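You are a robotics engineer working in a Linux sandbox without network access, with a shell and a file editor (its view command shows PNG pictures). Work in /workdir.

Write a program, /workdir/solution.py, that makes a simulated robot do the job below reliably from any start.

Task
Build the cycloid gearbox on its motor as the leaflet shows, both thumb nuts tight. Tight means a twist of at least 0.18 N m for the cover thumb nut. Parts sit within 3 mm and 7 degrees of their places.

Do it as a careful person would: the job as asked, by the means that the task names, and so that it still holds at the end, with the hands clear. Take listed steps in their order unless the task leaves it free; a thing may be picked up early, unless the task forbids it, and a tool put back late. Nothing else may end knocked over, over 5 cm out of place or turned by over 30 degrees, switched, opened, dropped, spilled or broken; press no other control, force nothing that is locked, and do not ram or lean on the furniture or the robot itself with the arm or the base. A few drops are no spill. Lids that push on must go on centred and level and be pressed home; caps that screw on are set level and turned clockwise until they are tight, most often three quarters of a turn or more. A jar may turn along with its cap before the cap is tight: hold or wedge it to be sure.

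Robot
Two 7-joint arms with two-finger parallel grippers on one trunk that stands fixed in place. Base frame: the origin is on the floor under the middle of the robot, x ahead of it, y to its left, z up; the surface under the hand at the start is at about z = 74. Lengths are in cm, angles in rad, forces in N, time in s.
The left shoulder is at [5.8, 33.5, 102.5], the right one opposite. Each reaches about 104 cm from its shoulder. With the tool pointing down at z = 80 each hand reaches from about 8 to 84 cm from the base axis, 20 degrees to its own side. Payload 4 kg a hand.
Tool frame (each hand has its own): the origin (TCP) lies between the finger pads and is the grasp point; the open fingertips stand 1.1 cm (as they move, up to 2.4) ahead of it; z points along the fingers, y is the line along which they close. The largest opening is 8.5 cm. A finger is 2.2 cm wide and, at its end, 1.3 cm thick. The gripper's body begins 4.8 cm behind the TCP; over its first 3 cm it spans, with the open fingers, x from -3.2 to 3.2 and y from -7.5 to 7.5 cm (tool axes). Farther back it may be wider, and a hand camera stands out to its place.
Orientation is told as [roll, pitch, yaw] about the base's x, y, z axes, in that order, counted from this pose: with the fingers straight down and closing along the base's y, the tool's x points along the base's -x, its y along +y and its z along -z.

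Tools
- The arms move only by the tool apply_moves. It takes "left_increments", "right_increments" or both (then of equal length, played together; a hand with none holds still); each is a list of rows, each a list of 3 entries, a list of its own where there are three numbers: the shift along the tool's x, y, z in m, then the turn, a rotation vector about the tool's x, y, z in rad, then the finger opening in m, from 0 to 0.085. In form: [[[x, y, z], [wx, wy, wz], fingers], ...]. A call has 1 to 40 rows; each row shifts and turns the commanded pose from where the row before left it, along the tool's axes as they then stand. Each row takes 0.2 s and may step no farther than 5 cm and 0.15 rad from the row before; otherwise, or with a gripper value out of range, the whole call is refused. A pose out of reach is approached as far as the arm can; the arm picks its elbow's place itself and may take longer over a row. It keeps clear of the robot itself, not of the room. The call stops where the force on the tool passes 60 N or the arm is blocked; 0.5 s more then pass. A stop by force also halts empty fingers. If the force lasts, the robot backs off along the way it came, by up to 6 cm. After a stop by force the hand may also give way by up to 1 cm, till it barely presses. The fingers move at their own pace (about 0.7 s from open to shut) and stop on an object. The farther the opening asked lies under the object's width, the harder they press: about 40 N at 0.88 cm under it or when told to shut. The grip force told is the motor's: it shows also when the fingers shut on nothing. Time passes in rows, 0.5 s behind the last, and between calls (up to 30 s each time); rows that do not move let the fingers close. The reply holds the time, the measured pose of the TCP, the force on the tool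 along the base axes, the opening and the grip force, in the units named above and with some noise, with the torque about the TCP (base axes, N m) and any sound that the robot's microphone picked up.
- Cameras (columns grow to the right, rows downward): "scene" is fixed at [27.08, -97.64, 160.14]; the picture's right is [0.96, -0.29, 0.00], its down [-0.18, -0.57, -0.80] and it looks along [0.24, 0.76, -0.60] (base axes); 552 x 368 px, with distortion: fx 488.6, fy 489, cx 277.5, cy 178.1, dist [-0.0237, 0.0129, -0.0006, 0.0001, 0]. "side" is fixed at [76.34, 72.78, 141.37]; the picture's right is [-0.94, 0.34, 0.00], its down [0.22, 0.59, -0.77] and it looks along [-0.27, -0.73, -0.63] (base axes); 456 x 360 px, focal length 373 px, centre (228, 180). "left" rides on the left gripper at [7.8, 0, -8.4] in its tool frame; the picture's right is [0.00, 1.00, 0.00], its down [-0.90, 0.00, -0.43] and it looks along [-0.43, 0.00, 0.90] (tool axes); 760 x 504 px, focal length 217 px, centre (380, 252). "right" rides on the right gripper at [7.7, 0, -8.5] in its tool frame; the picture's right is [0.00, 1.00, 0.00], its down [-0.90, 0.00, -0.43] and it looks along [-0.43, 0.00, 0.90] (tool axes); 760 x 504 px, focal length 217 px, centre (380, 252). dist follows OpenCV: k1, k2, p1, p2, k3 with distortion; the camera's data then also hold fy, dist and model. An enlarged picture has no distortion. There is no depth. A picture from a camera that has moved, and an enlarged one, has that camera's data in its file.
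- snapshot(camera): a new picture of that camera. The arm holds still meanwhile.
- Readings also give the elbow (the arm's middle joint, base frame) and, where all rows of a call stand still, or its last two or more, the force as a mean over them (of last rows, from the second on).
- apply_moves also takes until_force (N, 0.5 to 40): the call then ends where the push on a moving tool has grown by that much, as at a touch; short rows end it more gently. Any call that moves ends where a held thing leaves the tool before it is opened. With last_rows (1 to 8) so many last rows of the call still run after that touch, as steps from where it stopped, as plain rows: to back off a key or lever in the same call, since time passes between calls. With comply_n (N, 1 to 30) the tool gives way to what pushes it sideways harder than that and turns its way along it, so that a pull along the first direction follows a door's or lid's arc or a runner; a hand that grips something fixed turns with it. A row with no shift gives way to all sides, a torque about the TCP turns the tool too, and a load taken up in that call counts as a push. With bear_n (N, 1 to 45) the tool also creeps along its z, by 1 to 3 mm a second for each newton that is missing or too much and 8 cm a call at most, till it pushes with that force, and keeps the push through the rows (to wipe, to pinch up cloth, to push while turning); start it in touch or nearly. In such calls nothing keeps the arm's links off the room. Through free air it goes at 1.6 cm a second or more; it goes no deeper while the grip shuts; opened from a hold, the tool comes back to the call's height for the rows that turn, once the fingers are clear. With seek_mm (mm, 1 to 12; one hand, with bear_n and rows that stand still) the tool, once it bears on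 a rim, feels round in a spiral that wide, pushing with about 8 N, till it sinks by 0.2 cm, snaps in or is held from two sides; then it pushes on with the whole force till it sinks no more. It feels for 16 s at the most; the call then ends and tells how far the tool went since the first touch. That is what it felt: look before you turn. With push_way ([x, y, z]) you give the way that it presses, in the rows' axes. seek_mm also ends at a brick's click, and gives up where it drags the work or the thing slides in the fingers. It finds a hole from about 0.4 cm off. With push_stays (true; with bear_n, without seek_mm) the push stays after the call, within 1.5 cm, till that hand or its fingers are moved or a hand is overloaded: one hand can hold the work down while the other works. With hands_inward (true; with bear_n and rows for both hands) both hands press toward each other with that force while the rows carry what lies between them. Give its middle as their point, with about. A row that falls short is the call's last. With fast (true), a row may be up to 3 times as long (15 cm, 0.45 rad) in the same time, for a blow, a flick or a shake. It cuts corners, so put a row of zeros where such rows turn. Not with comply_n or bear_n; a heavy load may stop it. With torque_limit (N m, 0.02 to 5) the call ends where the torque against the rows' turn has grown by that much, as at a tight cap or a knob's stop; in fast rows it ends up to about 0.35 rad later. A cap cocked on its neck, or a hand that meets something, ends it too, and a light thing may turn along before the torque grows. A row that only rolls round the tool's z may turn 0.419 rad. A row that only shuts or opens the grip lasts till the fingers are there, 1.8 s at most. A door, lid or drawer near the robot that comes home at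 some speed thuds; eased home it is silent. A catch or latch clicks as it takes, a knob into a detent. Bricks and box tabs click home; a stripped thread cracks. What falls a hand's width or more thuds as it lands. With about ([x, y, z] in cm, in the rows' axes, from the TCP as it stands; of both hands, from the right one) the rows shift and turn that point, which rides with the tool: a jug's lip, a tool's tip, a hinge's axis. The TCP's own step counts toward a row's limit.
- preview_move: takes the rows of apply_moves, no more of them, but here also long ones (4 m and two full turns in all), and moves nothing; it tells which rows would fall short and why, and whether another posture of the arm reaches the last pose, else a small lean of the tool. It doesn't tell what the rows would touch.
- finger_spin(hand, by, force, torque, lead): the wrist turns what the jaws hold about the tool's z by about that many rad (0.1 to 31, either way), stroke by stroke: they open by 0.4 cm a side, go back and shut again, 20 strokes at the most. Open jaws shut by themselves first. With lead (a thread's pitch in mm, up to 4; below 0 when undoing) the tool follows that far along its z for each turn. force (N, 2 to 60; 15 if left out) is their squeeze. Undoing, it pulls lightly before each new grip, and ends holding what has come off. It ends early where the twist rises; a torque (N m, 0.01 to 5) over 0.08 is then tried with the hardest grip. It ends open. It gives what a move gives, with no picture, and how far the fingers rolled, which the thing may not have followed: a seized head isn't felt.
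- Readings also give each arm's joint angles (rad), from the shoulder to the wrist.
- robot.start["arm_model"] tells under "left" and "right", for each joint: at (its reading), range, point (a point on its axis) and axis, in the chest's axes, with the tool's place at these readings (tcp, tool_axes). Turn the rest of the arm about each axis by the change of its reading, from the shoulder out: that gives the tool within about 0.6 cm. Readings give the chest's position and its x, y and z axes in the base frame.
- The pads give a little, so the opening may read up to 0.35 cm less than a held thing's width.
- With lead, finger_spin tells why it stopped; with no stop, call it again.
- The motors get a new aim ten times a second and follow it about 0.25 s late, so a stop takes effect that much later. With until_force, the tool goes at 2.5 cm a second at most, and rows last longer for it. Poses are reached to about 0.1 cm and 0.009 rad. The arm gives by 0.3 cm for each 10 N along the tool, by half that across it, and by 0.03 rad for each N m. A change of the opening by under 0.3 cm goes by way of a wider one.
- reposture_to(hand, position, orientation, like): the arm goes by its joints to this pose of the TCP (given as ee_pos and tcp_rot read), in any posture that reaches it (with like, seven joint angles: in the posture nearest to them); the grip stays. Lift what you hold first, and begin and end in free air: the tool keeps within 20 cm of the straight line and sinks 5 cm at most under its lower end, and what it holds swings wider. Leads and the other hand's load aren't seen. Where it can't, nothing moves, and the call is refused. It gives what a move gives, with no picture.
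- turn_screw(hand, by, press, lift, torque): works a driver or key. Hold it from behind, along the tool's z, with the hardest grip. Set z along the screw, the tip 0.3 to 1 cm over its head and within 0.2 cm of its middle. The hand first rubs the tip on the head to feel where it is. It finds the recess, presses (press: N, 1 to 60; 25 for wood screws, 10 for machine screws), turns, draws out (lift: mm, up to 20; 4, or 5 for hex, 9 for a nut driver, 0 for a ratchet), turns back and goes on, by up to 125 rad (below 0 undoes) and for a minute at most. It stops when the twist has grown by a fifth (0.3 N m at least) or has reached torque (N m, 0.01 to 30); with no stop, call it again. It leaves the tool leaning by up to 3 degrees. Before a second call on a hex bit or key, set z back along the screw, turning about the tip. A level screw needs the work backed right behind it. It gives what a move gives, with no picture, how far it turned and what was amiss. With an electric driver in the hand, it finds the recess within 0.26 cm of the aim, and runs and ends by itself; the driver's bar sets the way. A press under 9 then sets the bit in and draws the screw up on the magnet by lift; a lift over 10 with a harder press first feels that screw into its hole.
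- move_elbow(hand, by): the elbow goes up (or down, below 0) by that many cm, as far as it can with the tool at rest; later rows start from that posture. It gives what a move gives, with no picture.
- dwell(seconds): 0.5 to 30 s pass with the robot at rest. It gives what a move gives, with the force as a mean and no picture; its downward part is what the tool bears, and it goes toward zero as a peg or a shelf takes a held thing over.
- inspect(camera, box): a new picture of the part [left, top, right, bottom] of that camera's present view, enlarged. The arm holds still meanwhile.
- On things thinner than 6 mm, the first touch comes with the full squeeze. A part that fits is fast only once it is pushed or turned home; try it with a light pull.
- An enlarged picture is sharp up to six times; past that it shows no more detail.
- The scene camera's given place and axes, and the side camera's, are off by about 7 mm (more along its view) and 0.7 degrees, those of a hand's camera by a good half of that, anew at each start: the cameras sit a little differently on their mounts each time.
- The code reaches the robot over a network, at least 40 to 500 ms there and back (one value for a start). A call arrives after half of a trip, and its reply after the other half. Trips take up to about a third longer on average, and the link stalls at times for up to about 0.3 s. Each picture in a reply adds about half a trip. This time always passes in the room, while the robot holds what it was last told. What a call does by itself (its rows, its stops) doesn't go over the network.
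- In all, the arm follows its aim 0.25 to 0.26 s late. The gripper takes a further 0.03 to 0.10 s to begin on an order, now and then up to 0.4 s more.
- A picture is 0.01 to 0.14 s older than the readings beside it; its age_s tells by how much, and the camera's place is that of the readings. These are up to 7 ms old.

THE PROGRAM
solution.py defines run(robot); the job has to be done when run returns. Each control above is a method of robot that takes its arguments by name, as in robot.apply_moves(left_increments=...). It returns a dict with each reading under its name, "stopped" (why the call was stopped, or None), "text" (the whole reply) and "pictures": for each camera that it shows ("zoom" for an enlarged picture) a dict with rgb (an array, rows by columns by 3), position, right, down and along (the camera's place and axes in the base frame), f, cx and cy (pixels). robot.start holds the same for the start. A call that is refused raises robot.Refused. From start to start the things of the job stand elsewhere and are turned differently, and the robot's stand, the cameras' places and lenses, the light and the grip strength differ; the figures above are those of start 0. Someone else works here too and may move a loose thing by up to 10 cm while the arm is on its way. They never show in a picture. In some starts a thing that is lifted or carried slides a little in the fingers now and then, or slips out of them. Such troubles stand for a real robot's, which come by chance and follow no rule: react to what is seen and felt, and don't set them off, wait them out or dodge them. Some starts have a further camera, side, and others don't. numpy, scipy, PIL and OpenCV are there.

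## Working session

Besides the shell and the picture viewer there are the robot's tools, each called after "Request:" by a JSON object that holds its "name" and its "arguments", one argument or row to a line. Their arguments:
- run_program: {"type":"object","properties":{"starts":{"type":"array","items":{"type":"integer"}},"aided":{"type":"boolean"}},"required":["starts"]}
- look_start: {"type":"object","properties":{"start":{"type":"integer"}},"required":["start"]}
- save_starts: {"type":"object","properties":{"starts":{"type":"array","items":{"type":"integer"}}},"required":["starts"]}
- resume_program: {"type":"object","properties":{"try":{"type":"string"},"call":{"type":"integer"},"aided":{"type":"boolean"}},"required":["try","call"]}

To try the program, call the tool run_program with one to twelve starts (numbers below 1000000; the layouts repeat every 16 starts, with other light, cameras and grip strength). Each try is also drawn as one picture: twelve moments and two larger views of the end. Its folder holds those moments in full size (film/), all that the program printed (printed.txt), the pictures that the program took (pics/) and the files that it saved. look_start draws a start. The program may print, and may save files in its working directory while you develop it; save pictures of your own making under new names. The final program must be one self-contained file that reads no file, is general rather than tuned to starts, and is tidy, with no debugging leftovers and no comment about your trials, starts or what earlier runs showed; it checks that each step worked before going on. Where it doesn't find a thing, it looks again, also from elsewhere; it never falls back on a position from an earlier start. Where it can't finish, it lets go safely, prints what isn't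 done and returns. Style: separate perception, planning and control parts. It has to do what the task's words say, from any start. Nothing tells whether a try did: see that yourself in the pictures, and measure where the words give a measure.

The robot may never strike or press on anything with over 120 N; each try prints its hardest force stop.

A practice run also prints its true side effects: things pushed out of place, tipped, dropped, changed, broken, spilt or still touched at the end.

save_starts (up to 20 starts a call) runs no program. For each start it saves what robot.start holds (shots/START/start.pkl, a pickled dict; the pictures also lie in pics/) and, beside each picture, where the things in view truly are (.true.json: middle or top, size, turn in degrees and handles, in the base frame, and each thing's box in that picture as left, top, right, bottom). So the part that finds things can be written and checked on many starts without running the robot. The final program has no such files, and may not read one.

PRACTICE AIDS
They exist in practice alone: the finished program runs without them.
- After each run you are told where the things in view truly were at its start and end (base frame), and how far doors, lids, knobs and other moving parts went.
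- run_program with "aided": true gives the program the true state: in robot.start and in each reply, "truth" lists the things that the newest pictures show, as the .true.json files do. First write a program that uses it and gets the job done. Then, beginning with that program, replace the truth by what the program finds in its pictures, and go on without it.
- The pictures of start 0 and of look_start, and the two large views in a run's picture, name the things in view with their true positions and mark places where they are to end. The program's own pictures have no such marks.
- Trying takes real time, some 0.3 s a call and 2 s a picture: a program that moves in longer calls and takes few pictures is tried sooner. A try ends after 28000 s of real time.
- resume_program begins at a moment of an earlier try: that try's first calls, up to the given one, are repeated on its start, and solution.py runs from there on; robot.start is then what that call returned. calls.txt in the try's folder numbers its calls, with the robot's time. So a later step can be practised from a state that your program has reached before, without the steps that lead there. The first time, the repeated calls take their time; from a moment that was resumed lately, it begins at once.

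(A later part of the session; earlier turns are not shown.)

```bash
cd /workdir; cat src/a_geometry.py src/b_shapes.py src/c_vision.py
```

```text
"""Builds the cycloid gearbox on its motor, in the order of the leaflet.

Lengths are in cm, angles in rad, forces in N. A pose is a 4 x 4 matrix in the base frame.
The file has five parts: geometry, perception, planning, control and the job itself.
"""
import collections
import functools
import itertools
import re

import cv2
import numpy as np
from scipy.optimize import least_squares
from scipy.spatial.transform import Rotation

# ======================================================================================
# Geometry
# ======================================================================================

TAU = 2 * np.pi
UP = np.array([0.0, 0.0, 1.0])
FINGERS_DOWN = np.diag([-1.0, 1.0, -1.0])


def pose(position=(0, 0, 0), rotation=np.eye(3)):
    matrix = np.eye(4)
    matrix[:3, :3] = rotation
    matrix[:3, 3] = position
    return matrix


def turn(vector):
    return Rotation.from_rotvec(vector).as_matrix()


def turn_vector(rotation):
    return Rotation.from_matrix(rotation).as_rotvec()


def upright(position, yaw=0.0):
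    return pose(position, turn(yaw * UP))


def shifted(frame, shift):
    return pose(frame[:3, 3] + shift, frame[:3, :3])


def raised(frame, height):
    return shifted(frame, height * UP)


def carry(frame, points):
    return np.asarray(points, float) @ frame[:3, :3].T + frame[:3, 3]


def inverse(frame):
    return np.linalg.inv(frame)


def yaw_of(frame):
    return np.arctan2(frame[1, 0] - frame[0, 1], frame[0, 0] + frame[1, 1])


def lean_of(frame):
    return np.arccos(np.clip(frame[2, 2], -1, 1))


def wrap(angle, period=TAU):
    return (angle + period / 2) % period - period / 2


def norm(vectors):
    return np.linalg.norm(vectors, axis=-1)


def unit(vectors):
    vectors = np.asarray(vectors, float)
    return vectors / np.maximum(norm(vectors), 1e-12)[..., None]


def distance(one, other):
    """How far two poses lie apart, seen from above."""
    return norm(one[:2, 3] - other[:2, 3])


def heading(angle):
    angle = np.asarray(angle, float)
    return np.stack([np.cos(angle), np.sin(angle), np.zeros_like(angle)], -1)


def ring(radius, count, phase=0.0):
    return radius * heading(phase + np.arange(count) * TAU / count)


# ======================================================================================
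# The kit: sizes and shapes. A part's frame lies under its middle, z up.
# ======================================================================================

TABLE_HEIGHT = 74.0
ECCENTRICITY = 0.2
LOBE_PITCH = TAU / 7
ROLLER_RING = 3.3
PIN_RING = 1.84
POST_OFFSET = 6.4
PLATE_HEIGHT = 6.2
POST_TOP = 3.75
STUD_TOP = 5.35
SHAFT_TOP = 3.0
ROLLER_LENGTH = 4.6
RACK_FLOOR = 0.6
RACK_SLOTS = np.array([[x, y, RACK_FLOOR] for x in (-6.3, -2.1, 2.1, 6.3) for y in (-2.5, 2.5)])


def finger_tip(opening):
    """How far the fingertips stand ahead of the TCP."""
    return np.sqrt(5.7 ** 2 - (opening / 2 - 0.55) ** 2) - 3.3


class Shape:
    """The edges by which a thing is recognised, and the cylinders of it that hide edges."""

    def __init__(self, middle):
        self.middle = np.array([0, 0, middle], float)
        self.loops, self.shafts, self.solids = [], [], []

    def loop(self, points, outward, slopes=(0, 90), polar=0, tangents=None):
        """A level edge between two faces that slope toward `outward` by `slopes` degrees.

        `polar` is 1 where the outward side is the brighter one, -1 where it is the darker."""
        tangents = np.cross(UP, outward)
        faces = [np.sin(a) * outward + np.cos(a) * UP for a in np.radians(slopes)]
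        self.loops.append((points, tangents, outward, faces, polar))
        return self

    def rim(self, radius, height, slopes=(0, 90), polar=0, at=(0, 0), count=None):
        outward = ring(1.0, count or int(np.clip(40 * radius, 16, 64)))
        return self.loop(radius * outward + [at[0], at[1], height], outward, slopes, polar)

    def hole(self, radius, height, polar=1, at=(0, 0), count=None):
        return self.rim(radius, height, (0, -90), polar, at, count)

    def contour(self, points, height, slopes=(0, 90), polar=0):
        """A closed edge through `points`, which run anticlockwise."""
        along = unit(np.roll(points, -1, 0) - np.roll(points, 1, 0))
        return self.loop(points + height * UP, np.cross(along, UP), slopes, polar)

    def solid(self, radius, low, high, at=(0, 0)):
        self.solids.append((np.array(at[:2], float), radius, low, high))
        return self

    def shaft(self, radius, low, high, at=(0, 0), count=10):
        """A cylinder that is recognised by its two sides."""
        self.shafts.append((np.array([at[0], at[1], 0.0]), radius, np.linspace(low, high, count)))
        return self

    def hides(self, points, eye):
        hidden = np.zeros(len(points), bool)
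        rays = eye - points
        for at, radius, low, high in self.solids:
            rise = np.where(np.abs(rays[:, 2]) < 1e-6, 1e-6, rays[:, 2])
            ends = np.sort(np.clip((np.array([low + 0.02, high - 0.02]) - points[:, 2:]) / rise[:, None], 0, 1))
            start, run = points[:, :2] - at, rays[:, :2]
            nearest = np.clip(-np.sum(start * run, 1) / np.maximum(np.sum(run * run, 1), 1e-9), *ends.T)
            hidden |= (ends[:, 1] > ends[:, 0]) & (norm(start + nearest[:, None] * run) < radius - 0.02)
        return hidden

    def edges_from(self, eye):
        """Points, tangents, outward sides, polarities and edge numbers that face `eye`."""
        found = []
        for points, tangents, outward, faces, polar in self.loops:
            toward = unit(eye - points)
            seen = np.maximum(*(np.sum(face * toward, 1) for face in faces)) > 0.08
            found.append((points[seen], tangents[seen], outward[seen], np.full(seen.sum(), polar)))
        for at, radius, heights in self.shafts:
            offset = (eye - at)[:2]
            half = np.arccos(min(1.0, radius / max(norm(offset), 1e-6)))
            outward = np.repeat(heading(np.arctan2(offset[1], offset[0]) + np.array([-half, half])), len(heights), 0)
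            points = at + radius * outward + np.tile(heights, 2)[:, None] * UP
            found.append((points, np.tile(UP, (len(points), 1)), outward, np.zeros(len(points), int)))
        groups = np.concatenate([np.full(len(item[0]), k) for k, item in enumerate(found)])
        columns = [np.concatenate(column) for column in zip(*found)] + [groups]
        seen = ~self.hides(columns[0], eye)
        return [column[seen] for column in columns]


def cam_shape(bore):
    """The flat of the bore, and the black mark beside it, lie toward +x."""
    shape = Shape(1.2).solid(1.1, 0, 1.1)
    shape.rim(0.985, 1.2, (0, 45)).rim(1.1, 1.06, (45, 90)).rim(1.33, 0.1, (0, 90))
    arc = heading(np.linspace(0.9, TAU - 0.9, 20))
    shape.loop(0.47 * arc + [bore, 0, 1.2], arc, (0, -90), 0)
    mark = np.array([1.06 * bore + 0.54, 0, 1.21])
    for outward, half, across, count in ((0, 0.09, 0.2, 12), (np.pi, 0.09, 0.2, 12),
                                         (np.pi / 2, 0.24, 0.04, 4), (-np.pi / 2, 0.24, 0.04, 4)):
        line = np.linspace(-across, across, count)[:, None] * heading(outward + np.pi / 2)
        shape.loop(mark + half * heading(outward) + line, np.tile(heading(outward), (count, 1)), (0, 0), 1)
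    return shape


def disc_shape(lobe_at_hole):
    """One of the seven holes lies toward +x."""
    angles = np.arange(126) * TAU / 126
    sign = 1 if lobe_at_hole else -1
    path = ROLLER_RING * heading(angles) + sign * ECCENTRICITY * heading(8 * angles)
    along = unit(np.roll(path, -1, 0) - np.roll(path, 1, 0))
    shape = Shape(1.0).contour(path - 0.545 * np.cross(along, UP), 1.0).hole(1.13, 1.0, 0)
    for at in ring(PIN_RING, 7):
        shape.hole(0.45, 1.0, 0, at)
    return shape


def rhombus(end, side):
    """The outline of the housing's plate and of the cover: long along x."""
    slope = np.arccos((side - end) / POST_OFFSET)
    tip = np.array([POST_OFFSET, 0, 0])
    quarter = np.vstack([tip + end * heading(np.linspace(0, slope, 5)[:-1] + slope / 8),
                         np.linspace(tip + end * heading(slope), side * heading(slope), 14)[1:-1],
                         side * heading(np.linspace(slope, np.pi / 2, 8)[:-1])])
    half = np.vstack([quarter, quarter[::-1] * [-1, 1, 1]])
    return np.vstack([half, -half])


def housing_shape(outline=False):
    """Its frame lies on the plate at the motor's shaft; x points along the posts, as the shaft's flat does."""
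    shape = Shape(0.0).solid(0.45, 0, SHAFT_TOP)
    if outline:
        shape.contour(rhombus(1.2, 4.3), 0.0)
    for at in ring(ROLLER_RING, 8):
        shape.hole(0.53, 0.0, 1, at, 24)
    for side in (-1, 1):
        shape.solid(0.85, 0, POST_TOP, (side * POST_OFFSET, 0)).solid(0.35, 0, STUD_TOP, (side * POST_OFFSET, 0))
    return shape


def cover_shape():
    shape = Shape(0.7).solid(2.2, 0, 1.8).contour(rhombus(1.2, 4.3), 0.7).rim(2.2, 1.8).hole(1.28, 1.8, 0)
    for side in (-1, 1):
        shape.hole(0.34, 0.7, 0, (side * POST_OFFSET, 0), 24)
    return shape


def flange_shape():
    """One of the seven pins lies toward +x."""
    shape = Shape(2.45).solid(2.39, 2.0, 2.45).solid(0.83, 2.45, 5.65)
    for at in ring(PIN_RING, 7):
        shape.shaft(0.2, 0.3, 1.9, at, 10).solid(0.2, 0, 2.0, at)
    return shape.rim(2.39, 2.45).rim(2.39, 2.02, (90, 180)).rim(0.83, 5.65, (45, 90)).shaft(0.83, 3.0, 5.5)


def bearing_shape():
    return Shape(1.0).rim(1.75, 1.0).rim(1.48, 1.0, (0, 0), 1).rim(1.13, 1.0, (0, 0), -1).hole(0.87, 1.0, 0)


def nut_shape():
    return Shape(1.5).rim(1.36, 1.5).rim(0.47, 1.52, (0, 0), -1, count=32).hole(0.32, 1.48, 1, count=24)


def roller_shape():
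    shape = Shape(ROLLER_LENGTH).rim(0.375, ROLLER_LENGTH, (0, 45), count=32)
    return shape.rim(0.5, 0.25, (90, 135), count=40).shaft(0.5, 0.4, 3.0, count=14)


class Kind:
    """A sort of part. `body` lists its cylinders as (x, radius, low, high); it looks the same after a
    turn by `period`. The fingers take it by its `width`, with their tips `tip` over its foot."""

    def __init__(self, name, colour, shape, body, period, width, tip):
        self.name, self.colour, self.shape, self.body = name, colour, shape, body
        self.period, self.width, self.tip = period, width, tip
        self.height = max(high for _, _, _, high in body)
        self.radius = max(abs(x) + radius for x, radius, _, _ in body)

    def yaws(self, step):
        """Turns that cover all ways in which it can stand."""
        return np.linspace(0, self.period, max(1, int(round(self.period / step))), endpoint=False)


def rhombus_body(low, high):
    return [(x, 4.3 - 3.1 * abs(x) / POST_OFFSET, low, high) for x in np.linspace(-POST_OFFSET, POST_OFFSET, 7)]


CAM_BODY = [(0, 1.1, 0, 1.2), (0, 1.3, 0, 0.15)]
YELLOW_CAM = Kind("yellow cam", "yellow", cam_shape(-ECCENTRICITY), CAM_BODY, TAU, 2.2, 0.35)
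GREEN_CAM = Kind("green cam", "green", cam_shape(ECCENTRICITY), CAM_BODY, TAU, 2.2, 0.35)
ORANGE_DISC = Kind("orange disc", "orange", disc_shape(True), [(0, 2.95, 0, 1)], LOBE_PITCH, 5.6, 0.25)
BLUE_DISC = Kind("blue disc", "blue", disc_shape(False), [(0, 2.95, 0, 1)], LOBE_PITCH, 5.6, 0.25)
ROLLER = Kind("roller", "grey", roller_shape(), [(0, 0.5, 0, ROLLER_LENGTH)], 0, 1.0, 3.3)
FLANGE = Kind("flange", "red", flange_shape(), [(0, 2.4, 0, 2.45), (0, 0.85, 2.45, 5.8)], LOBE_PITCH, 1.66, 3.6)
BEARING = Kind("bearing", "grey", bearing_shape(), [(0, 1.75, 0, 1)], 0, 3.5, 0.3)
COVER = Kind("cover", "grey", cover_shape(), rhombus_body(0, 0.7) + [(0, 2.2, 0.7, 1.8)], np.pi, 4.4, 0.95)
NUT = Kind("thumb nut", "grey", nut_shape(), [(0, 1.4, 0, 1.5)], 0, 2.8, 0.3)
HOUSING = Kind("housing", "grey", housing_shape(True), rhombus_body(-PLATE_HEIGHT, 0) + [(0, 0.4, 0, SHAFT_TOP)]
               + [(x, radius, 0, top) for x in (-POST_OFFSET, POST_OFFSET)
                  for radius, top in ((0.8, POST_TOP), (0.3, STUD_TOP))], np.pi, 0, 0)
KIT = [YELLOW_CAM, ORANGE_DISC, GREEN_CAM, BLUE_DISC] + 8 * [ROLLER] + [FLANGE, BEARING, COVER, NUT, NUT]


# ======================================================================================
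# Perception: pictures, and fitting the edges of a known shape to them
# ======================================================================================

class View:
    """A picture and its camera. `mount` is the camera's offset from its stated place."""

    def __init__(self, picture, mount=np.zeros(6), tool=None):
        self.rgb = picture["rgb"]
        self.focal = picture["f"]
        self.centre = np.array([picture["cx"], picture["cy"]]) - 0.5
        self.stated = stated_camera(picture)
        self.tool = tool
        self.remount(mount)
        self._tones = None

    def remount(self, mount):
        self.camera = self.stated @ pose(mount[:3], turn(mount[3:]))
        self.eye = self.camera[:3, 3]
        return self

    def project(self, points):
        local = (np.asarray(points, float) - self.eye) @ self.camera[:3, :3]
        return self.centre + self.focal * local[..., :2] / np.maximum(local[..., 2:], 1e-3)

    def rays(self, pixels):
        flat = (np.asarray(pixels, float) - self.centre) / self.focal
        return np.concatenate([flat, np.ones_like(flat[..., :1])], -1) @ self.camera[:3, :3].T

    def on_level(self, pixels, height):
        rays = self.rays(pixels)
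        return self.eye + rays * (height - self.eye[2]) / np.minimum(rays[..., 2:], -1e-3)

    def cm_per_pixel(self, point):
        return ((point - self.eye) @ self.camera[:3, 2]) / self.focal

    def shows(self, pixels, border=2):
        size = np.array(self.rgb.shape[1::-1])
        return np.all((pixels >= border) & (pixels < size - border), axis=-1)

    @property
    def tones(self):
        """Log brightness, red over green and blue over green; their steps ignore the light."""
        if self._tones is None:
            level = 0.15 * float(np.median(self.rgb)) + 5
            logs = np.log(cv2.GaussianBlur(self.rgb.astype(np.float32), (0, 0), 0.8) + level)
            red, green, blue = cv2.split(logs)
            self._tones = cv2.merge([(red + green + blue) / 3, red - green, blue - green])
        return self._tones


def stated_camera(picture):
    u, _, v = np.linalg.svd(np.array([picture["right"], picture["down"], picture["along"]]).T)
    return pose(picture["position"], u @ v)


def sample(image, pixels):
    pixels = np.asarray(pixels, np.float32)
    return cv2.remap(image, pixels[..., 0], pixels[..., 1], cv2.INTER_LINEAR,
                     borderMode=cv2.BORDER_REPLICATE)


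class Outline:
    """The edges of a shape that a view can show with the shape at a given pose."""

    def __init__(self, view, shape, frame, grip=None, screens=()):
        eye = carry(inverse(frame), view.eye)
        points, tangents, sides, polar, groups = shape.edges_from(eye)
        world = carry(frame, points)
        pixels = view.project(world)
        keep = view.shows(pixels, 4)
        if grip is not None:
            keep &= ~behind_fingers(view, world, grip)
        for screen, place in screens:
            back = inverse(place)
            keep &= ~screen.hides(carry(back, world), carry(back, view.eye))
        along = unit(view.project(carry(frame, points + 0.01 * tangents)) - pixels)
        normals = np.stack([along[:, 1], -along[:, 0]], 1)
        outward = view.project(carry(frame, points + 0.01 * sides)) - pixels
        normals *= np.where(np.sum(outward * normals, 1) < 0, -1, 1)[:, None]
        self.view = view
        self.points, self.pixels, self.normals = points[keep], pixels[keep], normals[keep]
        self.polar, self.groups = polar[keep], groups[keep]

    def lock_on(self, reach):
        """Finds the picture's edge across each point, within `reach` pixels."""
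        steps = np.arange(-np.ceil(reach) - 1, np.ceil(reach) + 1.01, 0.5)
        lines = self.pixels[:, None] + steps[None, :, None] * self.normals[:, None]
        slope = 2 * np.gradient(sample(self.view.tones, lines), axis=1)
        polar = self.polar[:, None]
        strength = np.where(polar == 0, norm(slope), np.maximum(slope[..., 0] * polar, 0))
        peak = np.zeros_like(strength, bool)
        peak[:, 1:-1] = (strength[:, 1:-1] >= strength[:, :-2]) & (strength[:, 1:-1] > strength[:, 2:])
        appeal = np.sqrt(strength) * peak * np.exp(-0.5 * (steps / reach) ** 2)
        best = np.clip(appeal.argmax(1), 1, len(steps) - 2)
        rows = np.arange(len(best))
        before, top, after = (strength[rows, best + k] for k in (-1, 0, 1))
        fraction = np.clip(0.5 * (before - after) / np.minimum(before - 2 * top + after, -1e-6), -1, 1)
        self.found = self.pixels + (steps[best] + 0.5 * fraction)[:, None] * self.normals
        self.weights = np.clip((top * peak[rows, best] - 0.008) / 0.025, 0, 1)
        return self

    def misses(self, frame):
        return np.sum((self.view.project(carry(frame, self.points)) - self.found) * self.normals, 1)


def behind_fingers(view, points, grip):
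    """Which points the fingers of the camera's own hand hide, at the opening `grip`."""
    back = inverse(view.tool)
    eye, local = carry(back, view.eye), carry(back, points)
    path = local[:, None] + np.linspace(0.005, 0.6, 60)[None, :, None] * (eye - local)[:, None]
    x, y, z = np.abs(path[..., 0]), np.abs(path[..., 1]) - grip / 2, path[..., 2] - finger_tip(grip)
    finger = (x < 1.2) & (y > -0.05) & (y < 1.45) & (z < 0.1) & (z > -3.7)
    knuckle = (x < 2.1) & (y > -0.3) & (y < 3.4) & (z <= -3.5)
    body = (x < 3.3) & (path[..., 2] < -4.6)
    return np.any(finger | knuckle | body, axis=1)


def search(view, shape, frames, radius, grain=0.05, grip=None, screens=()):
    """Slides each of `frames` across the picture by up to `radius`; gives (score, pose), best first."""
    outlines = [(frame, Outline(view, shape, frame, grip, screens)) for frame in frames]
    outlines = [(frame, outline) for frame, outline in outlines if len(outline.points) >= 8]
    if not outlines:
        return []
    resolution = view.cm_per_pixel(carry(frames[0], shape.middle))
    pixels = np.vstack([outline.pixels for _, outline in outlines])
    low = np.maximum(pixels.min(0) - radius / resolution - 8, 0).astype(int)
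    high = (pixels.max(0) + radius / resolution + 9).astype(int)
    scale = min(1.0, resolution / grain)
    tones = cv2.resize(view.tones[low[1]:high[1], low[0]:high[0]], None, fx=scale, fy=scale,
                       interpolation=cv2.INTER_AREA)
    down, across = np.gradient(cv2.GaussianBlur(tones, (0, 0), 0.8), axis=(0, 1))
    span = int(np.ceil(radius * scale / resolution))

    @functools.lru_cache(None)
    def layer(direction, polar):
        cos, sin = np.float32(heading(direction * TAU / 16)[:2])
        slope = cos * across + sin * down
        strength = (norm(slope) if polar == 0 else slope[..., 0] * polar) - 0.5 * norm(sin * across - cos * down)
        return np.pad(strength / (np.abs(strength) + 0.04), span)

    results = []
    for frame, outline in outlines:
        spots = np.round((outline.pixels - low + 0.5) * scale - 0.5).astype(int)
        spots = np.clip(spots, 0, np.array(tones.shape[1::-1]) - 1)
        directions = np.round(np.arctan2(*outline.normals.T[::-1]) * 16 / TAU).astype(int) % 16
        total = np.zeros((2 * span + 1, 2 * span + 1), np.float32)
        for (u, v), direction, polar in zip(spots.tolist(), directions.tolist(), outline.polar.tolist()):
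            total += layer(direction, polar)[v:v + 2 * span + 1, u:u + 2 * span + 1]
        v, u = np.unravel_index(total.argmax(), total.shape)
        anchor = carry(frame, shape.middle)
        pixel = view.project(anchor) + (np.array([u, v]) - span) / scale
        moved = shifted(frame, view.on_level(pixel, anchor[2]) - anchor)
        results.append((float(total[v, u]) / len(spots), moved))
    return sorted(results, key=lambda result: -result[0])


def refine(views, shape, frame, spread, reaches=(0.12, 0.06, 0.035), grip=None, screens=(), prior=None,
           axes=np.eye(3)):
    """Fits the pose to the edges in `views`; gives it and the share of edges that agree with it.

    `spread` tells how far the pose may lie from `prior`: three shifts, then three turns, along `axes`."""
    prior = frame if prior is None else prior
    pivot = carry(prior, shape.middle)
    spread = np.maximum(spread, 1e-4)

    def placed(values):
        change = values * spread
        return pose(pivot + axes @ change[:3], turn(axes @ change[3:])) @ shifted(prior, -pivot)

    offsets = np.array([carry(frame, shape.middle) - pivot, turn_vector(frame[:3, :3] @ prior[:3, :3].T)])
    values = np.where(spread > 1e-4, (offsets @ axes).ravel() / spread, 0)
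    outlines = []
    for reach in (*reaches, reaches[-1]):
        outlines = [Outline(view, shape, placed(values), grip, screens) for view in views]
        outlines = [outline.lock_on(max(1.5, reach / outline.view.cm_per_pixel(pivot)))
                    for outline in outlines if len(outline.points) >= 8]
        if not outlines:
            return frame, 0.0

        def costs(trial):
            terms = [trial]
            for outline in outlines:
                width = max(0.6, 0.25 * reach / outline.view.cm_per_pixel(pivot))
                miss = outline.misses(placed(trial)) / width
                terms.append(0.7 * outline.weights * np.sign(miss) * np.sqrt(np.log1p(miss ** 2)))
            return np.concatenate(terms)

        values = least_squares(costs, values, method="lm", max_nfev=80, xtol=1e-4, ftol=1e-4).x
    frame = placed(values)
    agree = [(np.abs(outline.misses(frame)) < max(1.0, 0.02 / outline.view.cm_per_pixel(pivot)))
             & (outline.weights > 0.3) for outline in outlines]
    return frame, float(np.mean(np.concatenate(agree)))


def calibrate(views, shape, frame):
    """Fits the camera's mount and the pose of a level shape to many views of it.

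    Gives both, and the typical miss in pixels."""
    outlines = []
    for view in views:
        for _, start in search(view, shape, [frame], 2.0):
            fitted, agreement = refine([view], shape, start, (0.5, 0.5, 0.5, 0, 0, 0.04), (0.2, 0.1, 0.05))
            if agreement > 0.3:
                outlines.append(Outline(view, shape, fitted).lock_on(2.5))
    if len(outlines) < 5:
        return np.zeros(6), frame, np.inf

    def misses(values):
        for outline in outlines:
            outline.view.remount(values[:6])
        terms = [outline.weights * outline.misses(upright(values[6:9], values[9])) for outline in outlines]
        return np.concatenate(terms + [values[:6] / np.repeat([1.0, 0.015], 3)])

    values = np.r_[np.zeros(6), frame[:3, 3], yaw_of(frame)]
    for width in (5.0, 0.7):
        values = least_squares(misses, values, loss="soft_l1", f_scale=width, x_scale="jac").x
    return values[:6], upright(values[6:9], values[9]), float(np.median(np.abs(misses(values))))
```

```bash
cd /workdir; cat src/d_survey.py src/e_reach.py
```

```text
# ======================================================================================
# Perception: finding the things on the bench
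# ======================================================================================

HUES = {"green": (-0.98, -0.2), "yellow": (0.04, -1.0), "orange": (0.92, -0.39), "red": (0.94, 0.35),
        "grey": (-0.47, 0.88)}
CLUTTER_SLOPE = 3.5


class TopView(View):
    """A view as its camera would take it looking straight down, with colours told from the wood's."""

    def __init__(self, view, table, grain=0.1, span=42):
        size = np.array(view.rgb.shape[1::-1])
        corners = view.on_level(np.array([[0, 0], [1, 0], [0, 1], [1, 1]]) * size, table)[:, :2]
        low, high = np.maximum(corners.min(0), view.eye[:2] - span), np.minimum(corners.max(0), view.eye[:2] + span)
        x, y = np.meshgrid(np.arange(low[0], high[0], grain), np.arange(high[1], low[1], -grain))
        ground = np.dstack([x, y, np.full_like(x, table)])
        pixels = view.project(ground)
        shrink = max(view.cm_per_pixel(ground[len(x) // 2, x.shape[1] // 2]), 1e-3) / grain
        super().__init__(dict(rgb=sample(cv2.GaussianBlur(view.rgb, (0, 0), max(0.1, 0.4 / shrink - 0.3)), pixels),
                              f=(view.eye[2] - table) / grain, cx=(view.eye[0] - low[0]) / grain + 0.5,
                              cy=(high[1] - view.eye[1]) / grain + 0.5, position=view.eye,
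                              right=[1, 0, 0], down=[0, -1, 0], along=[0, 0, -1]))
        self.table, self.grain, self.valid = table, grain, view.shows(pixels)
        seen = self.tones[self.valid][::7]
        wood = np.median(seen, 0)
        for _ in range(3):
            wood = np.median(seen[np.argsort(norm((seen - wood)[:, 1:]))[:len(seen) // 2]], 0)
        self.colours = self.tones - wood
        self.wood = self.valid & (norm(self.colours[..., 1:]) < 0.115) & (self.colours[..., 0] > -0.8)

    def shows(self, pixels, border=2):
        spots = np.clip(np.round(pixels).astype(int), 0, np.array(self.valid.shape[::-1]) - 1)
        return super().shows(pixels, border) & self.valid[spots[..., 1], spots[..., 0]]

    def patches(self):
        """Each patch that is not wood: colour, area, middle pixel, and the share of wood around it."""
        patches, chroma = [], self.colours[..., 1:]
        hue = (chroma @ np.array(list(HUES.values())).T).argmax(-1)
        for number, colour in enumerate(HUES):
            mask = self.valid & (hue == number) & (norm(chroma) > (0.115 if colour == "grey" else 0.2))
            count, labels, boxes, middles = cv2.connectedComponentsWithStats(mask.astype(np.uint8))
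            for label in np.flatnonzero(boxes[1:, 4] * self.grain ** 2 > 0.15) + 1:
                left, top, width, height, area = boxes[label]
                window = np.s_[max(0, top - 9):top + height + 9, max(0, left - 9):left + width + 9]
                inside = (labels[window] == label).astype(np.uint8)
                around = cv2.dilate(inside, np.ones((17, 17))) > cv2.dilate(inside, np.ones((7, 7)))
                vivid = np.percentile(norm(chroma[window][inside > 0]), 80)
                patches.append(Patch("blue" if colour == "grey" and vivid > 0.38 else colour, area * self.grain ** 2,
                                     middles[label], self.grain * max(width, height),
                                     self.wood[window][around].mean() if around.any() else 0.0))
        return patches


Patch = collections.namedtuple("Patch", "colour area middle length wood")
Sighting = collections.namedtuple("Sighting", "score kind frame")
PATCH_AREAS = {YELLOW_CAM: (2.5, 10), GREEN_CAM: (2.5, 10), ORANGE_DISC: (10, 36), BLUE_DISC: (14, 160),
               FLANGE: (12, 45), BEARING: (6, 16), NUT: (3, 11), COVER: (55, 300), HOUSING: (55, 300)}


def sightings(top):
    """Tries the shape of each kind on each patch of its colour and size."""
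    found = []
    for patch, (kind, (least, most)) in itertools.product(top.patches, PATCH_AREAS.items()):
        if patch.colour == kind.colour and least < patch.area < most and patch.wood > 0.25:
            foot = top.table + (PLATE_HEIGHT if kind is HOUSING else 0)
            middle = top.on_level(patch.middle, foot + kind.shape.middle[2]) - kind.shape.middle
            frames = [upright(middle, yaw) for yaw in kind.yaws(0.3 / kind.radius)]
            radius = 1.2 + max(0.0, patch.length / 2 - 0.7 * kind.radius) * (kind.radius > 2.5)
            found += [Sighting(score, kind, frame) for score, frame in search(top, kind.shape, frames, radius, 0.1)[:1]
                      if score > (0.62 if kind is BEARING else 0.46)]
    return sorted(found, key=lambda sighting: -sighting.score)


def roller_tops(top, height):
    return [top.on_level(patch.middle, height) for patch in top.patches
            if patch.colour == "grey" and patch.area < 2.0 and patch.wood > 0.6]


def fit_rack(tops, table):
    """The pose of the rack whose slots lie under most of `tops`, and how many slots those are."""
    tops, slots = np.reshape(tops, (-1, 3))[:, :2] @ [1, 1j], RACK_SLOTS[:, :2] @ [1, 1j]
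    best = None, 0, 0
    for first, second in itertools.permutations(tops, 2):
        for one, other in ((0, 6), (0, 4), (2, 6)):
            spin = (second - first) / (slots[other] - slots[one])
            if abs(abs(spin) - 1) < 0.08:
                gaps = np.abs((slots - slots[one])[:, None] * spin + first - tops)
                near = gaps.min(1) < 0.8
                merit = near.sum() - 0.1 * gaps.min(1)[near].sum()
                if merit > best[2]:
                    best = (slots[near], tops[gaps.argmin(1)[near]]), near.sum(), merit
    if best[0] is None:
        return None, 0
    model, seen = best[0]
    yaw = np.angle(np.sum((seen - seen.mean()) * np.conj(model - model.mean())))
    middle = seen.mean() - model.mean() * np.exp(1j * yaw)
    return upright([middle.real, middle.imag, table], yaw), best[1]


class Thing:
    def __init__(self, kind, frame):
        self.kind, self.frame = kind, frame


class Bench:
    """What is known of the bench: the housing, the rack, the loose things and the bare wood."""

    CELL = 0.5
    GRID = np.dstack(np.meshgrid(np.arange(30, 115, CELL), np.arange(-75, 75, CELL), indexing="ij"))

    def __init__(self):
        self.table = TABLE_HEIGHT
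        self.housing = self.rack = None
        self.loose, self.fitted = [], []
        self.wood = np.zeros(self.GRID.shape[:2], bool)
        self.clutter = np.zeros(self.GRID.shape[:2], np.float32)
        self.margin = np.zeros(self.GRID.shape[:2], np.float32)

    def take_in(self, views):
        """Updates the bench from wide views; gives the loose things that they show."""
        tops = [TopView(view, self.table) for view in views]
        found = sorted((sighting for top in tops for sighting in sightings(top)), key=lambda s: -s.score)
        if self.housing is None:
            self.housing = next((sighting.frame for sighting in found if sighting.kind is HOUSING), None)
        if self.rack is None:
            self.find_rack(tops)
        ground = np.dstack([self.GRID, np.full(self.GRID.shape[:2], self.table)])
        for top in tops:
            pixels = top.project(ground)
            self.wood |= top.shows(pixels) & (sample(top.wood.astype(np.float32), pixels) > 0.99)
        seen = []
        for _, kind, frame in found:
            distinct = all(distance(frame, thing.frame) > kind.radius + 0.5 for thing in seen if thing.kind is kind)
            room = KIT.count(kind) - sum(thing.kind is kind for thing in seen + self.fitted)
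            if distinct and room > 0 and (self.housing is None or distance(frame, self.housing) > 5.0):
                seen.append(self.note(kind, frame, seen))
        self.map_surroundings()
        return seen

    def map_surroundings(self):
        """Works out `margin`, the way to the nearest edge of the wood, and `clutter`, the height that
        foreign things on the bench are taken to have."""
        for thing in self.loose + [Thing(HOUSING, self.housing)] * (self.housing is not None):
            self.wood |= norm(self.GRID - thing.frame[:2, 3]) < thing.kind.radius + 1.0
        _, labels, boxes, _ = cv2.connectedComponentsWithStats((~self.wood).astype(np.uint8), connectivity=4)
        foreign = ~self.wood & (boxes[:, 2:4].max(1) * self.CELL > 12)[labels]
        bare = cv2.morphologyEx((~foreign).astype(np.uint8), cv2.MORPH_OPEN, np.ones((9, 9)))
        _, labels, boxes, _ = cv2.connectedComponentsWithStats(bare, connectivity=4)
        bare[(boxes[:, 4] * self.CELL ** 2 < 300)[labels]] = 0
        self.margin = self.CELL * cv2.distanceTransform(bare, cv2.DIST_L2, 5)
        if bare.any():
            bench = cv2.fillConvexPoly(np.zeros_like(bare), cv2.convexHull(cv2.findNonZero(bare)), 1)
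            depth = self.CELL * cv2.distanceTransform(1 - bare, cv2.DIST_L2, 5)
            self.clutter = CLUTTER_SLOPE * np.maximum(depth - self.CELL, 0) * bench

    def note(self, kind, frame, taken):
        """Files a sighting under the thing that it shows, which may be a new one."""
        others = [thing for thing in self.loose if thing.kind is kind and thing not in taken]
        thing = min(others, key=lambda other: distance(other.frame, frame), default=None)
        unknown = KIT.count(kind) - sum(other.kind is kind for other in self.loose + self.fitted)
        if thing is None or (unknown > 0 and distance(thing.frame, frame) > 3.0):
            thing = Thing(kind, frame)
            self.loose.append(thing)
        thing.frame = frame
        return thing

    def find_rack(self, tops):
        level = self.table + RACK_FLOOR + ROLLER_LENGTH
        rack, count = max((fit_rack(roller_tops(top, level), self.table) for top in tops), key=lambda fit: fit[1])
        if count >= 6:
            self.rack = rack
            self.loose += [Thing(ROLLER, rack @ pose(slot)) for slot in RACK_SLOTS]

    def missing(self):
        """The names of what has not been seen."""
        known = collections.Counter(thing.kind for thing in self.loose + self.fitted)
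        return [kind.name for kind in collections.Counter(KIT) - known] + [HOUSING.name] * (self.housing is None)


# ======================================================================================
# Planning: what an arm reaches, and where the hand has room
# ======================================================================================

SIDES = {"right": -1, "left": 1}
WRIST_TO_TCP = 31.0
ARM_SPAN = 71.3


def tool_pose(position, yaw=0.0, tilt=(0, 0, 0)):
    """Fingers down, turned by `yaw` about the vertical, then tilted by the turn vector `tilt`."""
    return pose(position, turn(tilt) @ turn(yaw * UP) @ FINGERS_DOWN)


def tool_angles(tool):
    axis = np.cross(-UP, tool[:3, 2])
    tilt = unit(axis) * np.arccos(np.clip(-tool[2, 2], -1, 1))
    return yaw_of(turn(-tilt) @ tool[:3, :3] @ FINGERS_DOWN), tilt


def tilt_toward(direction, angle):
    """The tilt that makes the fingers point toward the level `direction`."""
    return angle * unit(np.cross(direction, UP))


class Reach:
    """The poses that one arm can take with its elbow up."""

    def __init__(self, side, start):
        self.sign = SIDES[side]
        chest = pose(start["chest position"], np.array(start["chest axes"]).T)
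        self.shoulder = carry(chest, start["arm_model"][side]["point"][1])

    def wrist(self, tool):
        return tool[:3, 3] - WRIST_TO_TCP * tool[:3, 2] - self.shoulder

    def bearing(self, point):
        return np.arctan2(*(point - self.shoulder)[1::-1])

    def middle_yaw(self, tool):
        """The hand's yaw with the last joint in the middle of its range."""
        return np.arctan2(*self.wrist(tool)[1::-1]) + self.sign * 3.0

    def roll(self, tool):
        """About how far the last joint is from the middle of its range."""
        return wrap(tool_angles(tool)[0] - self.middle_yaw(tool))

    def allows(self, tool, roll_limit=2.65):
        wrist = self.wrist(tool)
        span = norm(wrist)
        if not 30 < span < ARM_SPAN or abs(self.roll(tool)) > roll_limit:
            return False
        sag = np.arccos(np.clip((span ** 2 + 31.4 ** 2 - 42.1 ** 2) / (2 * span * 31.4), -1, 1))
        forearm = turn(sag * unit(np.cross(UP, wrist))) @ unit(wrist)
        return forearm @ tool[:3, 2] > np.cos(1.85)

    def drawn_in(self, tool):
        """`tool`, drawn toward the shoulder as far as it must be to lie within reach."""
        wrist = self.wrist(tool)
        excess = norm(wrist[:2]) - np.sqrt(max((ARM_SPAN - 0.1) ** 2 - wrist[2] ** 2, 1.0))
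        return shifted(tool, -max(0.0, excess) * unit(wrist * [1, 1, 0]))

    def vantages(self, point, spot, rolls=(0.0,), lean=(0, 0, 0)):
        """Poses within reach that have `point` at `spot` of the tool's frame; the least tilted first."""
        bearing = self.bearing(point)
        for tilt, roll in itertools.product(np.arange(0, 0.8, 0.05), rolls):
            tool = tool_pose((0, 0, 0), bearing + 3.0 * self.sign + roll, lean + tilt_toward(heading(bearing), tilt))
            tool = shifted(tool, point - carry(tool, spot))
            if self.allows(tool):
                yield tool

    def between(self, start, end, yaw, pace, turn_pace=0.14):
        """Poses from `start`, where the hand's yaw is `yaw`, to `end`; and its yaw there.

        The hand rolls the way round that the last joint has room for."""
        tilt, (new_yaw, new_tilt) = tool_angles(start)[1], tool_angles(end)
        if abs(wrap(new_yaw - yaw)) < 0.2:
            new_yaw = yaw + wrap(new_yaw - yaw)
        else:
            new_yaw = self.middle_yaw(end) + self.roll(end)
        shift = end[:3, 3] - start[:3, 3]
        swing = np.hypot(new_yaw - yaw, norm(new_tilt - tilt)) * (1 + 0.3 * max(norm(tilt), norm(new_tilt)))
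        count = max(1, int(np.ceil(max(norm(shift) / pace, swing / turn_pace))))
        return [tool_pose(start[:3, 3] + part * shift, yaw + part * (new_yaw - yaw), tilt + part * (new_tilt - tilt))
                for part in np.arange(1, count + 1) / count], new_yaw
```

```bash
cd /workdir; cat src/f_plan.py src/g_control.py
```

```text
@functools.lru_cache(64)
def gripper_points(opening):
    """Points on the faces of the gripper that can meet something below it, in the tool's frame."""
    half, tip = opening / 2, finger_tip(opening)
    boxes = [(-1.1, 1.1, half, half + 0.7, tip, 0.6, 0.25), (-1.1, 1.1, half, half + 1.3, tip - 0.6, 3.1, 0.3),
             (-2.0, 2.0, half, half + 3.2, tip - 3.7, 2.0, 0.8), (-1.5, 1.5, 3.0, 7.6, -3.3, 5.7, 0.8),
             (-3.2, 3.2, 0.0, 4.0, -4.8, 5.0, 1.4), (-5.7, -3.0, 0.0, 2.5, -8.3, 3.7, 1.4),
             (4.0, 9.9, 0.0, 2.0, -8.0, 3.5, 1.4), (-4.7, 7.6, 0.0, 4.7, -14.0, 8.0, 3.0)]
    points = []
    for x0, x1, y0, y1, front, depth, spacing in boxes:
        xs, ys = (np.linspace(a, b, int(np.ceil((b - a) / spacing)) + 1) for a, b in ((x0, x1), (y0, y1)))
        points += [(x, y, front) for x in xs for y in ys if spacing > 0.5 or x in (x0, x1) or y in (y0, y1)]
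        points += [(x, y, front - depth * part) for x in (x0, x1) for y in (y0, y1) for part in (0.5, 1)]
    return np.vstack([points, np.array(points) * [1, -1, 1]])


def body_points(kind):
    return np.vstack([ring(radius, 16) + [x, 0, z] for x, radius, low, high in kind.body for z in (low, high)])


class Room:
    """The things that a hand must keep clear of, as upright blocks with rounded corners."""

    def __init__(self, bench, without=None):
        self.bench, blocks = bench, []
        things = [thing for thing in bench.loose if thing is not without]
        things += [Thing(thing.kind, bench.housing @ thing.frame) for thing in bench.fitted if thing is not without]
        if bench.housing is not None:
            things.append(Thing(HOUSING, bench.housing))
            blocks.append((*bench.housing[:2, 3], yaw_of(bench.housing), 8.6, 6.1, 0, bench.table + 1.2))
        if bench.rack is not None:
            blocks.append((*bench.rack[:2, 3], yaw_of(bench.rack), 8.6, 4.6, 0, bench.table + 1.7))
        for thing in things:
            for x, radius, low, high in thing.kind.body:
                ends = carry(thing.frame, [[x, 0, low], [x, 0, high]])
                run = (ends[1] - ends[0])[:2] / 2
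                top = ends[:, 2].max() + radius * np.sin(lean_of(thing.frame))
                blocks.append((*ends[:, :2].mean(0), np.arctan2(run[1], run[0]), norm(run), 0, radius, top))
        self.blocks = np.reshape(blocks, (-1, 7))

    def gaps(self, points):
        """How far each point is from the nearest block."""
        low, high = points.reshape(-1, 3).min(0), points.reshape(-1, 3).max(0)
        gaps = np.full(points.shape[:-1], 8.0)
        for x, y, yaw, length, width, radius, top in self.blocks:
            if norm(np.maximum(np.maximum(low[:2] - [x, y], [x, y] - high[:2]), 0)) < length + width + radius + 8:
                local = np.abs((points[..., :2] - [x, y]) @ turn(yaw * UP)[:2, :2]) - [length, width]
                beside = norm(np.maximum(local, 0)) + np.minimum(local.max(-1), 0) - radius
                above = points[..., 2] - top
                gaps = np.minimum(gaps, np.where((beside > 0) & (above > 0), np.hypot(beside, above),
                                                 np.maximum(beside, above)))
        return gaps

    def clearance(self, tools, points):
        """The least gap that `points` of the tool's frame keep, for each of `tools`."""
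        world = np.array([carry(tool, points) for tool in tools])
        cells = (world[..., 1::-1] - Bench.GRID[0, 0, ::-1]) / Bench.CELL
        clutter = sample(self.bench.clutter, cells)
        over = np.where(clutter > 0.5, (world[..., 2] - self.bench.table - clutter) / CLUTTER_SLOPE, 8.0)
        return np.minimum(self.gaps(world), over).min(1)


def route(hand, room, goal, points):
    """Way points to `goal`: up, across and down, no higher than it takes to clear everything."""
    def lifted(tool, level):
        rise = level - carry(tool, points)[:, 2].min()
        return hand.reach.drawn_in(raised(tool, rise)) if rise > 0.01 else tool

    def keeps(start, end, gap):
        yaw = hand.reach.middle_yaw(start) + hand.reach.roll(start)
        return room.clearance([start] + hand.reach.between(start, end, yaw, 1.5)[0], points).min() > gap

    leaving, arriving = np.minimum(room.clearance([hand.aim, goal], points), 0.5) - 0.15
    for level in room.bench.table + np.array([2.5, 4.5, 7.5, 10.5, 12.5, 14.5, 17.0, 22.0]):
        up, over = lifted(hand.aim, level), lifted(goal, level)
        if keeps(up, over, 1.2) and keeps(hand.aim, up, leaving) and keeps(over, goal, arriving):
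            return [up, up] * (up is not hand.aim) + [over, over] * (over is not goal) + [goal]
    return None


def grasp_pose(thing, yaw, tilt):
    """The tool's pose on a standing thing; `tilt` swings the fingers about the line of their closing."""
    kind = thing.kind
    tool = tool_pose((0, 0, 0), yaw, tilt_toward(heading(yaw), tilt))
    toward_low_corner = -0.5 * np.clip(tilt / 0.3, -1, 1)
    on_axis = np.array([-toward_low_corner, 0, finger_tip(kind.width)])
    height = kind.tip + (1.1 - abs(toward_low_corner)) * abs(np.sin(tilt))
    point = thing.frame[:3, 3] + height * UP
    if kind in (ORANGE_DISC, BLUE_DISC):
        lobe = np.cos(7 * (yaw + np.pi / 2 - yaw_of(thing.frame))) * (1 if kind is ORANGE_DISC else -1)
        point = point + 0.15 * lobe * heading(yaw + np.pi / 2)
    return shifted(tool, point - carry(tool, on_axis))


def grasp_yaws(thing):
    """A disc is taken between a lobe and the valley opposite; everything else is round where it is held."""
    if thing.kind in (ORANGE_DISC, BLUE_DISC):
        return yaw_of(thing.frame) + np.pi / 2 + np.arange(14) * TAU / 14
    return np.arange(36) * TAU / 36


def open_for(kind):
    return kind.width + 1.2


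def release_for(kind):
    return kind.width + 0.5


def merits(hand, room, tools, opening, least, rise):
    """How good each of `tools` is to come down to from `rise` above; minus infinity where it can't be done."""
    result = np.full(len(tools), -np.inf)
    usable = [k for k, tool in enumerate(tools) if hand.reach.allows(tool) and hand.reach.allows(raised(tool, rise))]
    if usable:
        gaps = room.clearance([tools[k] for k in usable], gripper_points(opening))
        rolls = np.abs([hand.reach.roll(tools[k]) for k in usable])
        result[usable] = np.where(gaps > least, np.sqrt(np.clip(gaps, 0, 1.5)) - 0.02 * rolls ** 2, -np.inf)
    return result


TILTS = np.arange(7) * 0.1
Step = collections.namedtuple("Step", "kind seat lead_in")
Plan = collections.namedtuple("Plan", "merit hand grasp spot")
STEPS = [Step(YELLOW_CAM, upright((ECCENTRICITY, 0, 0)), 3.0),
         Step(ORANGE_DISC, upright((ECCENTRICITY, 0, 0.15), np.pi), 1.05),
         Step(GREEN_CAM, upright((-ECCENTRICITY, 0, 1.2)), 1.8),
         Step(BLUE_DISC, upright((-ECCENTRICITY, 0, 1.35), np.pi), 1.05),
         *[Step(ROLLER, upright(seat), 3.35) for seat in ring(ROLLER_RING, 8) - UP],
         Step(FLANGE, upright((0, 0, 0.4), np.pi), 1.95),
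         Step(BEARING, upright((0, 0, 3.05)), 3.15),
         Step(COVER, upright((0, 0, POST_TOP)), 1.6),
         *[Step(NUT, upright((x, 0, POST_TOP + 0.7)), 0.9) for x in (POST_OFFSET, -POST_OFFSET)]]


def seats(step, housing):
    """All poses that the step's part may end in."""
    period = step.kind.period or TAU / 48
    return [housing @ step.seat @ upright((0, 0, 0), yaw) for yaw in np.arange(0, TAU - 1e-6, period)]


def best_seat(hand, room, step, hold):
    """The merit and the pose of the seat that suits `hold`, the tool's pose in the part's frame."""
    options = seats(step, room.bench.housing)
    values = merits(hand, room, [seat @ hold for seat in options], release_for(step.kind), 0.0, step.lead_in + 3)
    return values.max(), options[values.argmax()]


def grasps(thing, tilt):
    return [grasp_pose(thing, yaw, sign * tilt) for sign in ((1, -1) if tilt else (1,)) for yaw in grasp_yaws(thing)]


def seating_tilt(hand, room, step):
    """The least tilt of the fingers with which the hand can put the step's part in."""
    seated = Thing(step.kind, room.bench.housing @ step.seat)
    for tilt in TILTS[:1 if step.kind is NUT else 4]:
        if np.isfinite(merits(hand, room, grasps(seated, tilt), release_for(step.kind), 0.0, step.lead_in + 3).max()):
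            return tilt
    return np.inf


def direct_plans(hand, room, thing, step, tilt):
    """Ways to take `thing` and to put it in with the same grip."""
    tools, plans, seatings = grasps(thing, tilt), [], {}
    for number, merit in enumerate(merits(hand, room, tools, open_for(thing.kind), 0.15, 4.0)):
        if np.isfinite(merit):
            alike = number if thing.kind.period else number // len(grasp_yaws(thing))
            if alike not in seatings:
                seatings[alike] = best_seat(hand, room, step, inverse(thing.frame) @ tools[number])[0]
            plans.append(Plan(merit + seatings[alike] - 1.5 * tilt, hand, tools[number], None))
    return [plan for plan in plans if np.isfinite(plan.merit)]


def free_spots(room, kind, fitters, origin):
    """Places on the bare wood where one of `fitters` can take a part from straight above; best first."""
    bench = room.bench
    spots = np.dstack([Bench.GRID, np.full(bench.margin.shape, bench.table)])[::3, ::3].reshape(-1, 3)
    space = np.minimum(bench.margin[::3, ::3].ravel() - 1.0, 12)
    span = np.min([norm((spots - hand.reach.shoulder)[:, :2]) for hand in fitters], 0)
    keep = (space > kind.radius + 2) & (span < ARM_SPAN - 4)
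    if not keep.any():
        return []
    spots, space = spots[keep], space[keep]
    gaps = np.min([room.gaps(spots + offset) for offset in ring(kind.radius, 12)], 0)
    merit = np.minimum(np.minimum(gaps, space - kind.radius), 4.0) - 0.05 * norm(spots - origin)
    return [spots[k] for k in np.argsort(-merit) if gaps[k] > 1.5]


def best_spot(hand, room, kind, hold, spots):
    """The first of `spots` where the hand can set down a part that it has by `hold`, as a pose."""
    for spot in spots:
        if norm((spot - hand.reach.shoulder)[:2]) < ARM_SPAN + WRIST_TO_TCP * norm(hold[:2, 2]):
            frames = [upright(spot, yaw) for yaw in np.arange(24) * TAU / 24]
            values = merits(hand, room, [frame @ hold for frame in frames], open_for(kind), 0.8, 4.0)
            if np.isfinite(values.max()):
                return frames[values.argmax()]
    return None


def relay_plans(hand, room, thing, spots):
    """Ways to bring `thing` to one of `spots`, with the fingers tilted no more than it takes."""
    plans = []
    for tilt in TILTS:
        tools = grasps(thing, tilt)
        values = merits(hand, room, tools, open_for(thing.kind), 0.15, 4.0)
        if np.isfinite(values.max()):
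            tool = tools[values.argmax()]
            spot = best_spot(hand, room, thing.kind, inverse(thing.frame) @ tool, spots)
            if spot is not None:
                plans.append(Plan(values.max() - 1.5 * tilt, hand, tool, spot))
        if len(plans) > 1:
            break
    return plans


def make_plan(hands, bench, thing, step, near=None):
    """The best way to get `thing` in, or else nearer; one that the hand `near` is ready for is preferred."""
    def worth(plan):
        if plan.hand is not near:
            return plan.merit - 0.3 * (plan.hand.housing is None) - 0.5 * (near is not None)
        return plan.merit - 0.5 * min(norm(turn_vector(plan.grasp[:3, :3] @ near.aim[:3, :3].T)), 0.5)

    room = Room(bench, thing)
    needs = {hand: seating_tilt(hand, room, step) for hand in hands}
    most = TILTS[3] if thing.kind is ROLLER else min(*needs.values(), TILTS[3])
    fitters = [hand for hand in hands if needs[hand] <= most]
    plans = []
    for tilt in TILTS[TILTS <= most]:
        plans = plans or [plan for hand in fitters if needs[hand] <= tilt
                          for plan in direct_plans(hand, room, thing, step, tilt)]
    if fitters and not plans:
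        spots = free_spots(room, thing.kind, fitters, thing.frame[:3, 3])
        plans = [plan for hand in hands for plan in relay_plans(hand, room, thing, spots)]
    return max(plans, key=worth, default=None)


def ordered_steps(hands, bench):
    """The leaflet's steps, with the rollers that are hardest to reach from the rack's side first."""
    shoulder = min((hand.reach.shoulder for hand in hands), key=lambda point: norm(point - bench.rack[:3, 3]))
    rollers = iter(sorted((step for step in STEPS if step.kind is ROLLER),
                          key=lambda step: -norm((bench.housing @ step.seat)[:3, 3] - shoulder)))
    return [next(rollers) if step.kind is ROLLER else step for step in STEPS]


# ======================================================================================
# Control: one hand's moves, grip and camera
# ======================================================================================

class Trouble(Exception):
    """A step did not work; the job decides whether to try it again."""


class Hand:
    def __init__(self, robot, side):
        self.robot, self.side = robot, side
        self.reach = Reach(side, robot.start)
        self.take_in(robot.start)
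        self.aim = self.tool
        self.grip = min(self.opening, 8.5)
        lens = robot.start["pictures"][side]
        self.lens = {key: lens[key] for key in ("f", "cx", "cy")}
        self.size = np.array(lens["rgb"].shape[1::-1])
        self.camera_on_tool = inverse(self.tool) @ stated_camera(lens)
        self.mount = np.zeros(6)
        self.housing = None
        self.held = self.hold = None

    def take_in(self, reply):
        self.reply = reply
        rotation = Rotation.from_euler("xyz", reply[self.side + "_tcp_rot"]).as_matrix()
        self.tool = pose(reply[self.side + "_ee_pos"], rotation @ FINGERS_DOWN)
        self.force = np.array(reply[self.side + "_contact_force"], float)
        self.opening = reply[self.side + "_opening"]
        self.last_joint = reply[self.side + "_joint angles"][6]
        return reply

    def call(self, control, **arguments):
        """Uses a control that moves the hand by itself."""
        reply = self.take_in(getattr(self.robot, control)(**arguments))
        self.aim = self.tool
        return reply

    def play(self, poses, grip=None, **options):
        """Sends the hand through `poses`, a row each; gives why it stopped, or None."""
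        self.grip = self.grip if grip is None else float(np.clip(grip, 0, 8.5))
        for first in range(0, len(poses), 40):
            rows = []
            for target in poses[first:first + 40]:
                step = inverse(self.aim) @ target
                rows.append([(step[:3, 3] / 100).tolist(), turn_vector(step[:3, :3]).tolist(), self.grip / 100])
                self.aim = target
            reply = self.take_in(self.robot.apply_moves(**{self.side + "_increments": rows}, **options))
            if reply["stopped"] or "bear_n" in options:
                self.aim = self.tool
            if reply["stopped"]:
                return reply["stopped"]
        return None

    def path(self, targets, pace, turn_pace=0.14):
        """Rows to each of `targets` in turn."""
        by_joint = self.reach.middle_yaw(self.aim) - self.reach.sign * self.last_joint
        poses, yaw = [], by_joint + wrap(tool_angles(self.aim)[0] - by_joint)
        for start, end in zip([self.aim, *targets], targets):
            leg, yaw = self.reach.between(start, end, yaw, pace, turn_pace)
            poses += leg
        return poses

    def error(self, target):
        return norm(target[:3, 3] - self.tool[:3, 3]), norm(turn_vector(target[:3, :3] @ self.tool[:3, :3].T))

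    def move(self, *targets, grip=None, pace=4.5):
        """Moves through free air."""
        stop = self.play(self.path(targets, pace), grip)
        if stop:
            raise Trouble(f"the {self.side} hand was stopped: {stop}")
        shift, angle = self.error(targets[-1])
        if shift > 0.4 or angle > 0.012:
            self.take_in(self.robot.dwell(seconds=0.5))
            self.aim = self.tool
            self.play(self.path(targets[-1:], pace))
            shift, angle = self.error(targets[-1])
            if shift > 0.8 or angle > 0.05:
                self.aim = self.tool
                raise Trouble(f"the {self.side} hand fell {shift:.1f} cm and {angle:.2f} rad short")

    def trim(self, target, within=0.04, tries=6):
        """Corrects the last fraction of a millimetre sideways; the joints move in small steps."""
        for attempt in range(tries):
            miss = target[:3, 3] - self.tool[:3, 3]
            twist = turn_vector(target[:3, :3] @ self.tool[:3, :3].T)
            if norm(miss[:2]) < within * (1 + attempt / 6) and abs(miss[2]) < 0.1 and norm(twist) < 0.007:
                break
            self.play([pose(self.aim[:3, 3] + 0.7 * miss, turn(0.7 * twist) @ self.aim[:3, :3])])
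            self.aim = target

    def lower(self, target, force, pace=0.5):
        """Moves gently until it is there or touches something; tells whether it touched."""
        return self.play(self.path([target], pace), until_force=force) is not None

    def press(self, force, seconds=0.6, **options):
        """Pushes straight down with `force`."""
        down = (-self.aim[2, :3]).tolist()
        return self.play([self.aim] * round(seconds / 0.2), bear_n=force, push_way=down, **options)

    def points(self, opening):
        """The gripper and what it holds, in the tool's frame."""
        load = [carry(inverse(self.hold), body_points(self.held.kind))] if self.held else []
        return np.vstack([gripper_points(round(opening, 1)), gripper_points(round(self.opening, 1))] + load)

    def set_grip(self, opening):
        self.play([self.aim], opening)

    def view_from(self, tool):
        """The camera's whole view, without a picture, with the hand at `tool`."""
        camera = tool @ self.camera_on_tool
        picture = dict(self.lens, rgb=np.empty((*self.size[::-1], 0)), position=camera[:3, 3],
                       right=camera[:3, 0], down=camera[:3, 1], along=camera[:3, 2])
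        return View(picture, self.mount, tool)

    def picture(self, middle, zoom):
        half = self.size / (2 * zoom)
        middle = np.clip(middle, half, self.size - half)
        box = [float(edge) for edge in (*(middle - half), *(middle + half))]
        picture = self.robot.inspect(camera=self.side, box=box)["pictures"]["zoom"]
        return View(picture, self.mount, stated_camera(picture) @ inverse(self.camera_on_tool))

    def look(self, points):
        """An enlarged picture that just holds `points`."""
        pixels = self.view_from(self.tool).project(np.reshape(points, (-1, 3)))
        low, high = pixels.min(0), pixels.max(0)
        zoom = np.clip(np.min(self.size / np.maximum(high - low, 1)), 1, 6)
        return self.picture((low + high) / 2, zoom)
```

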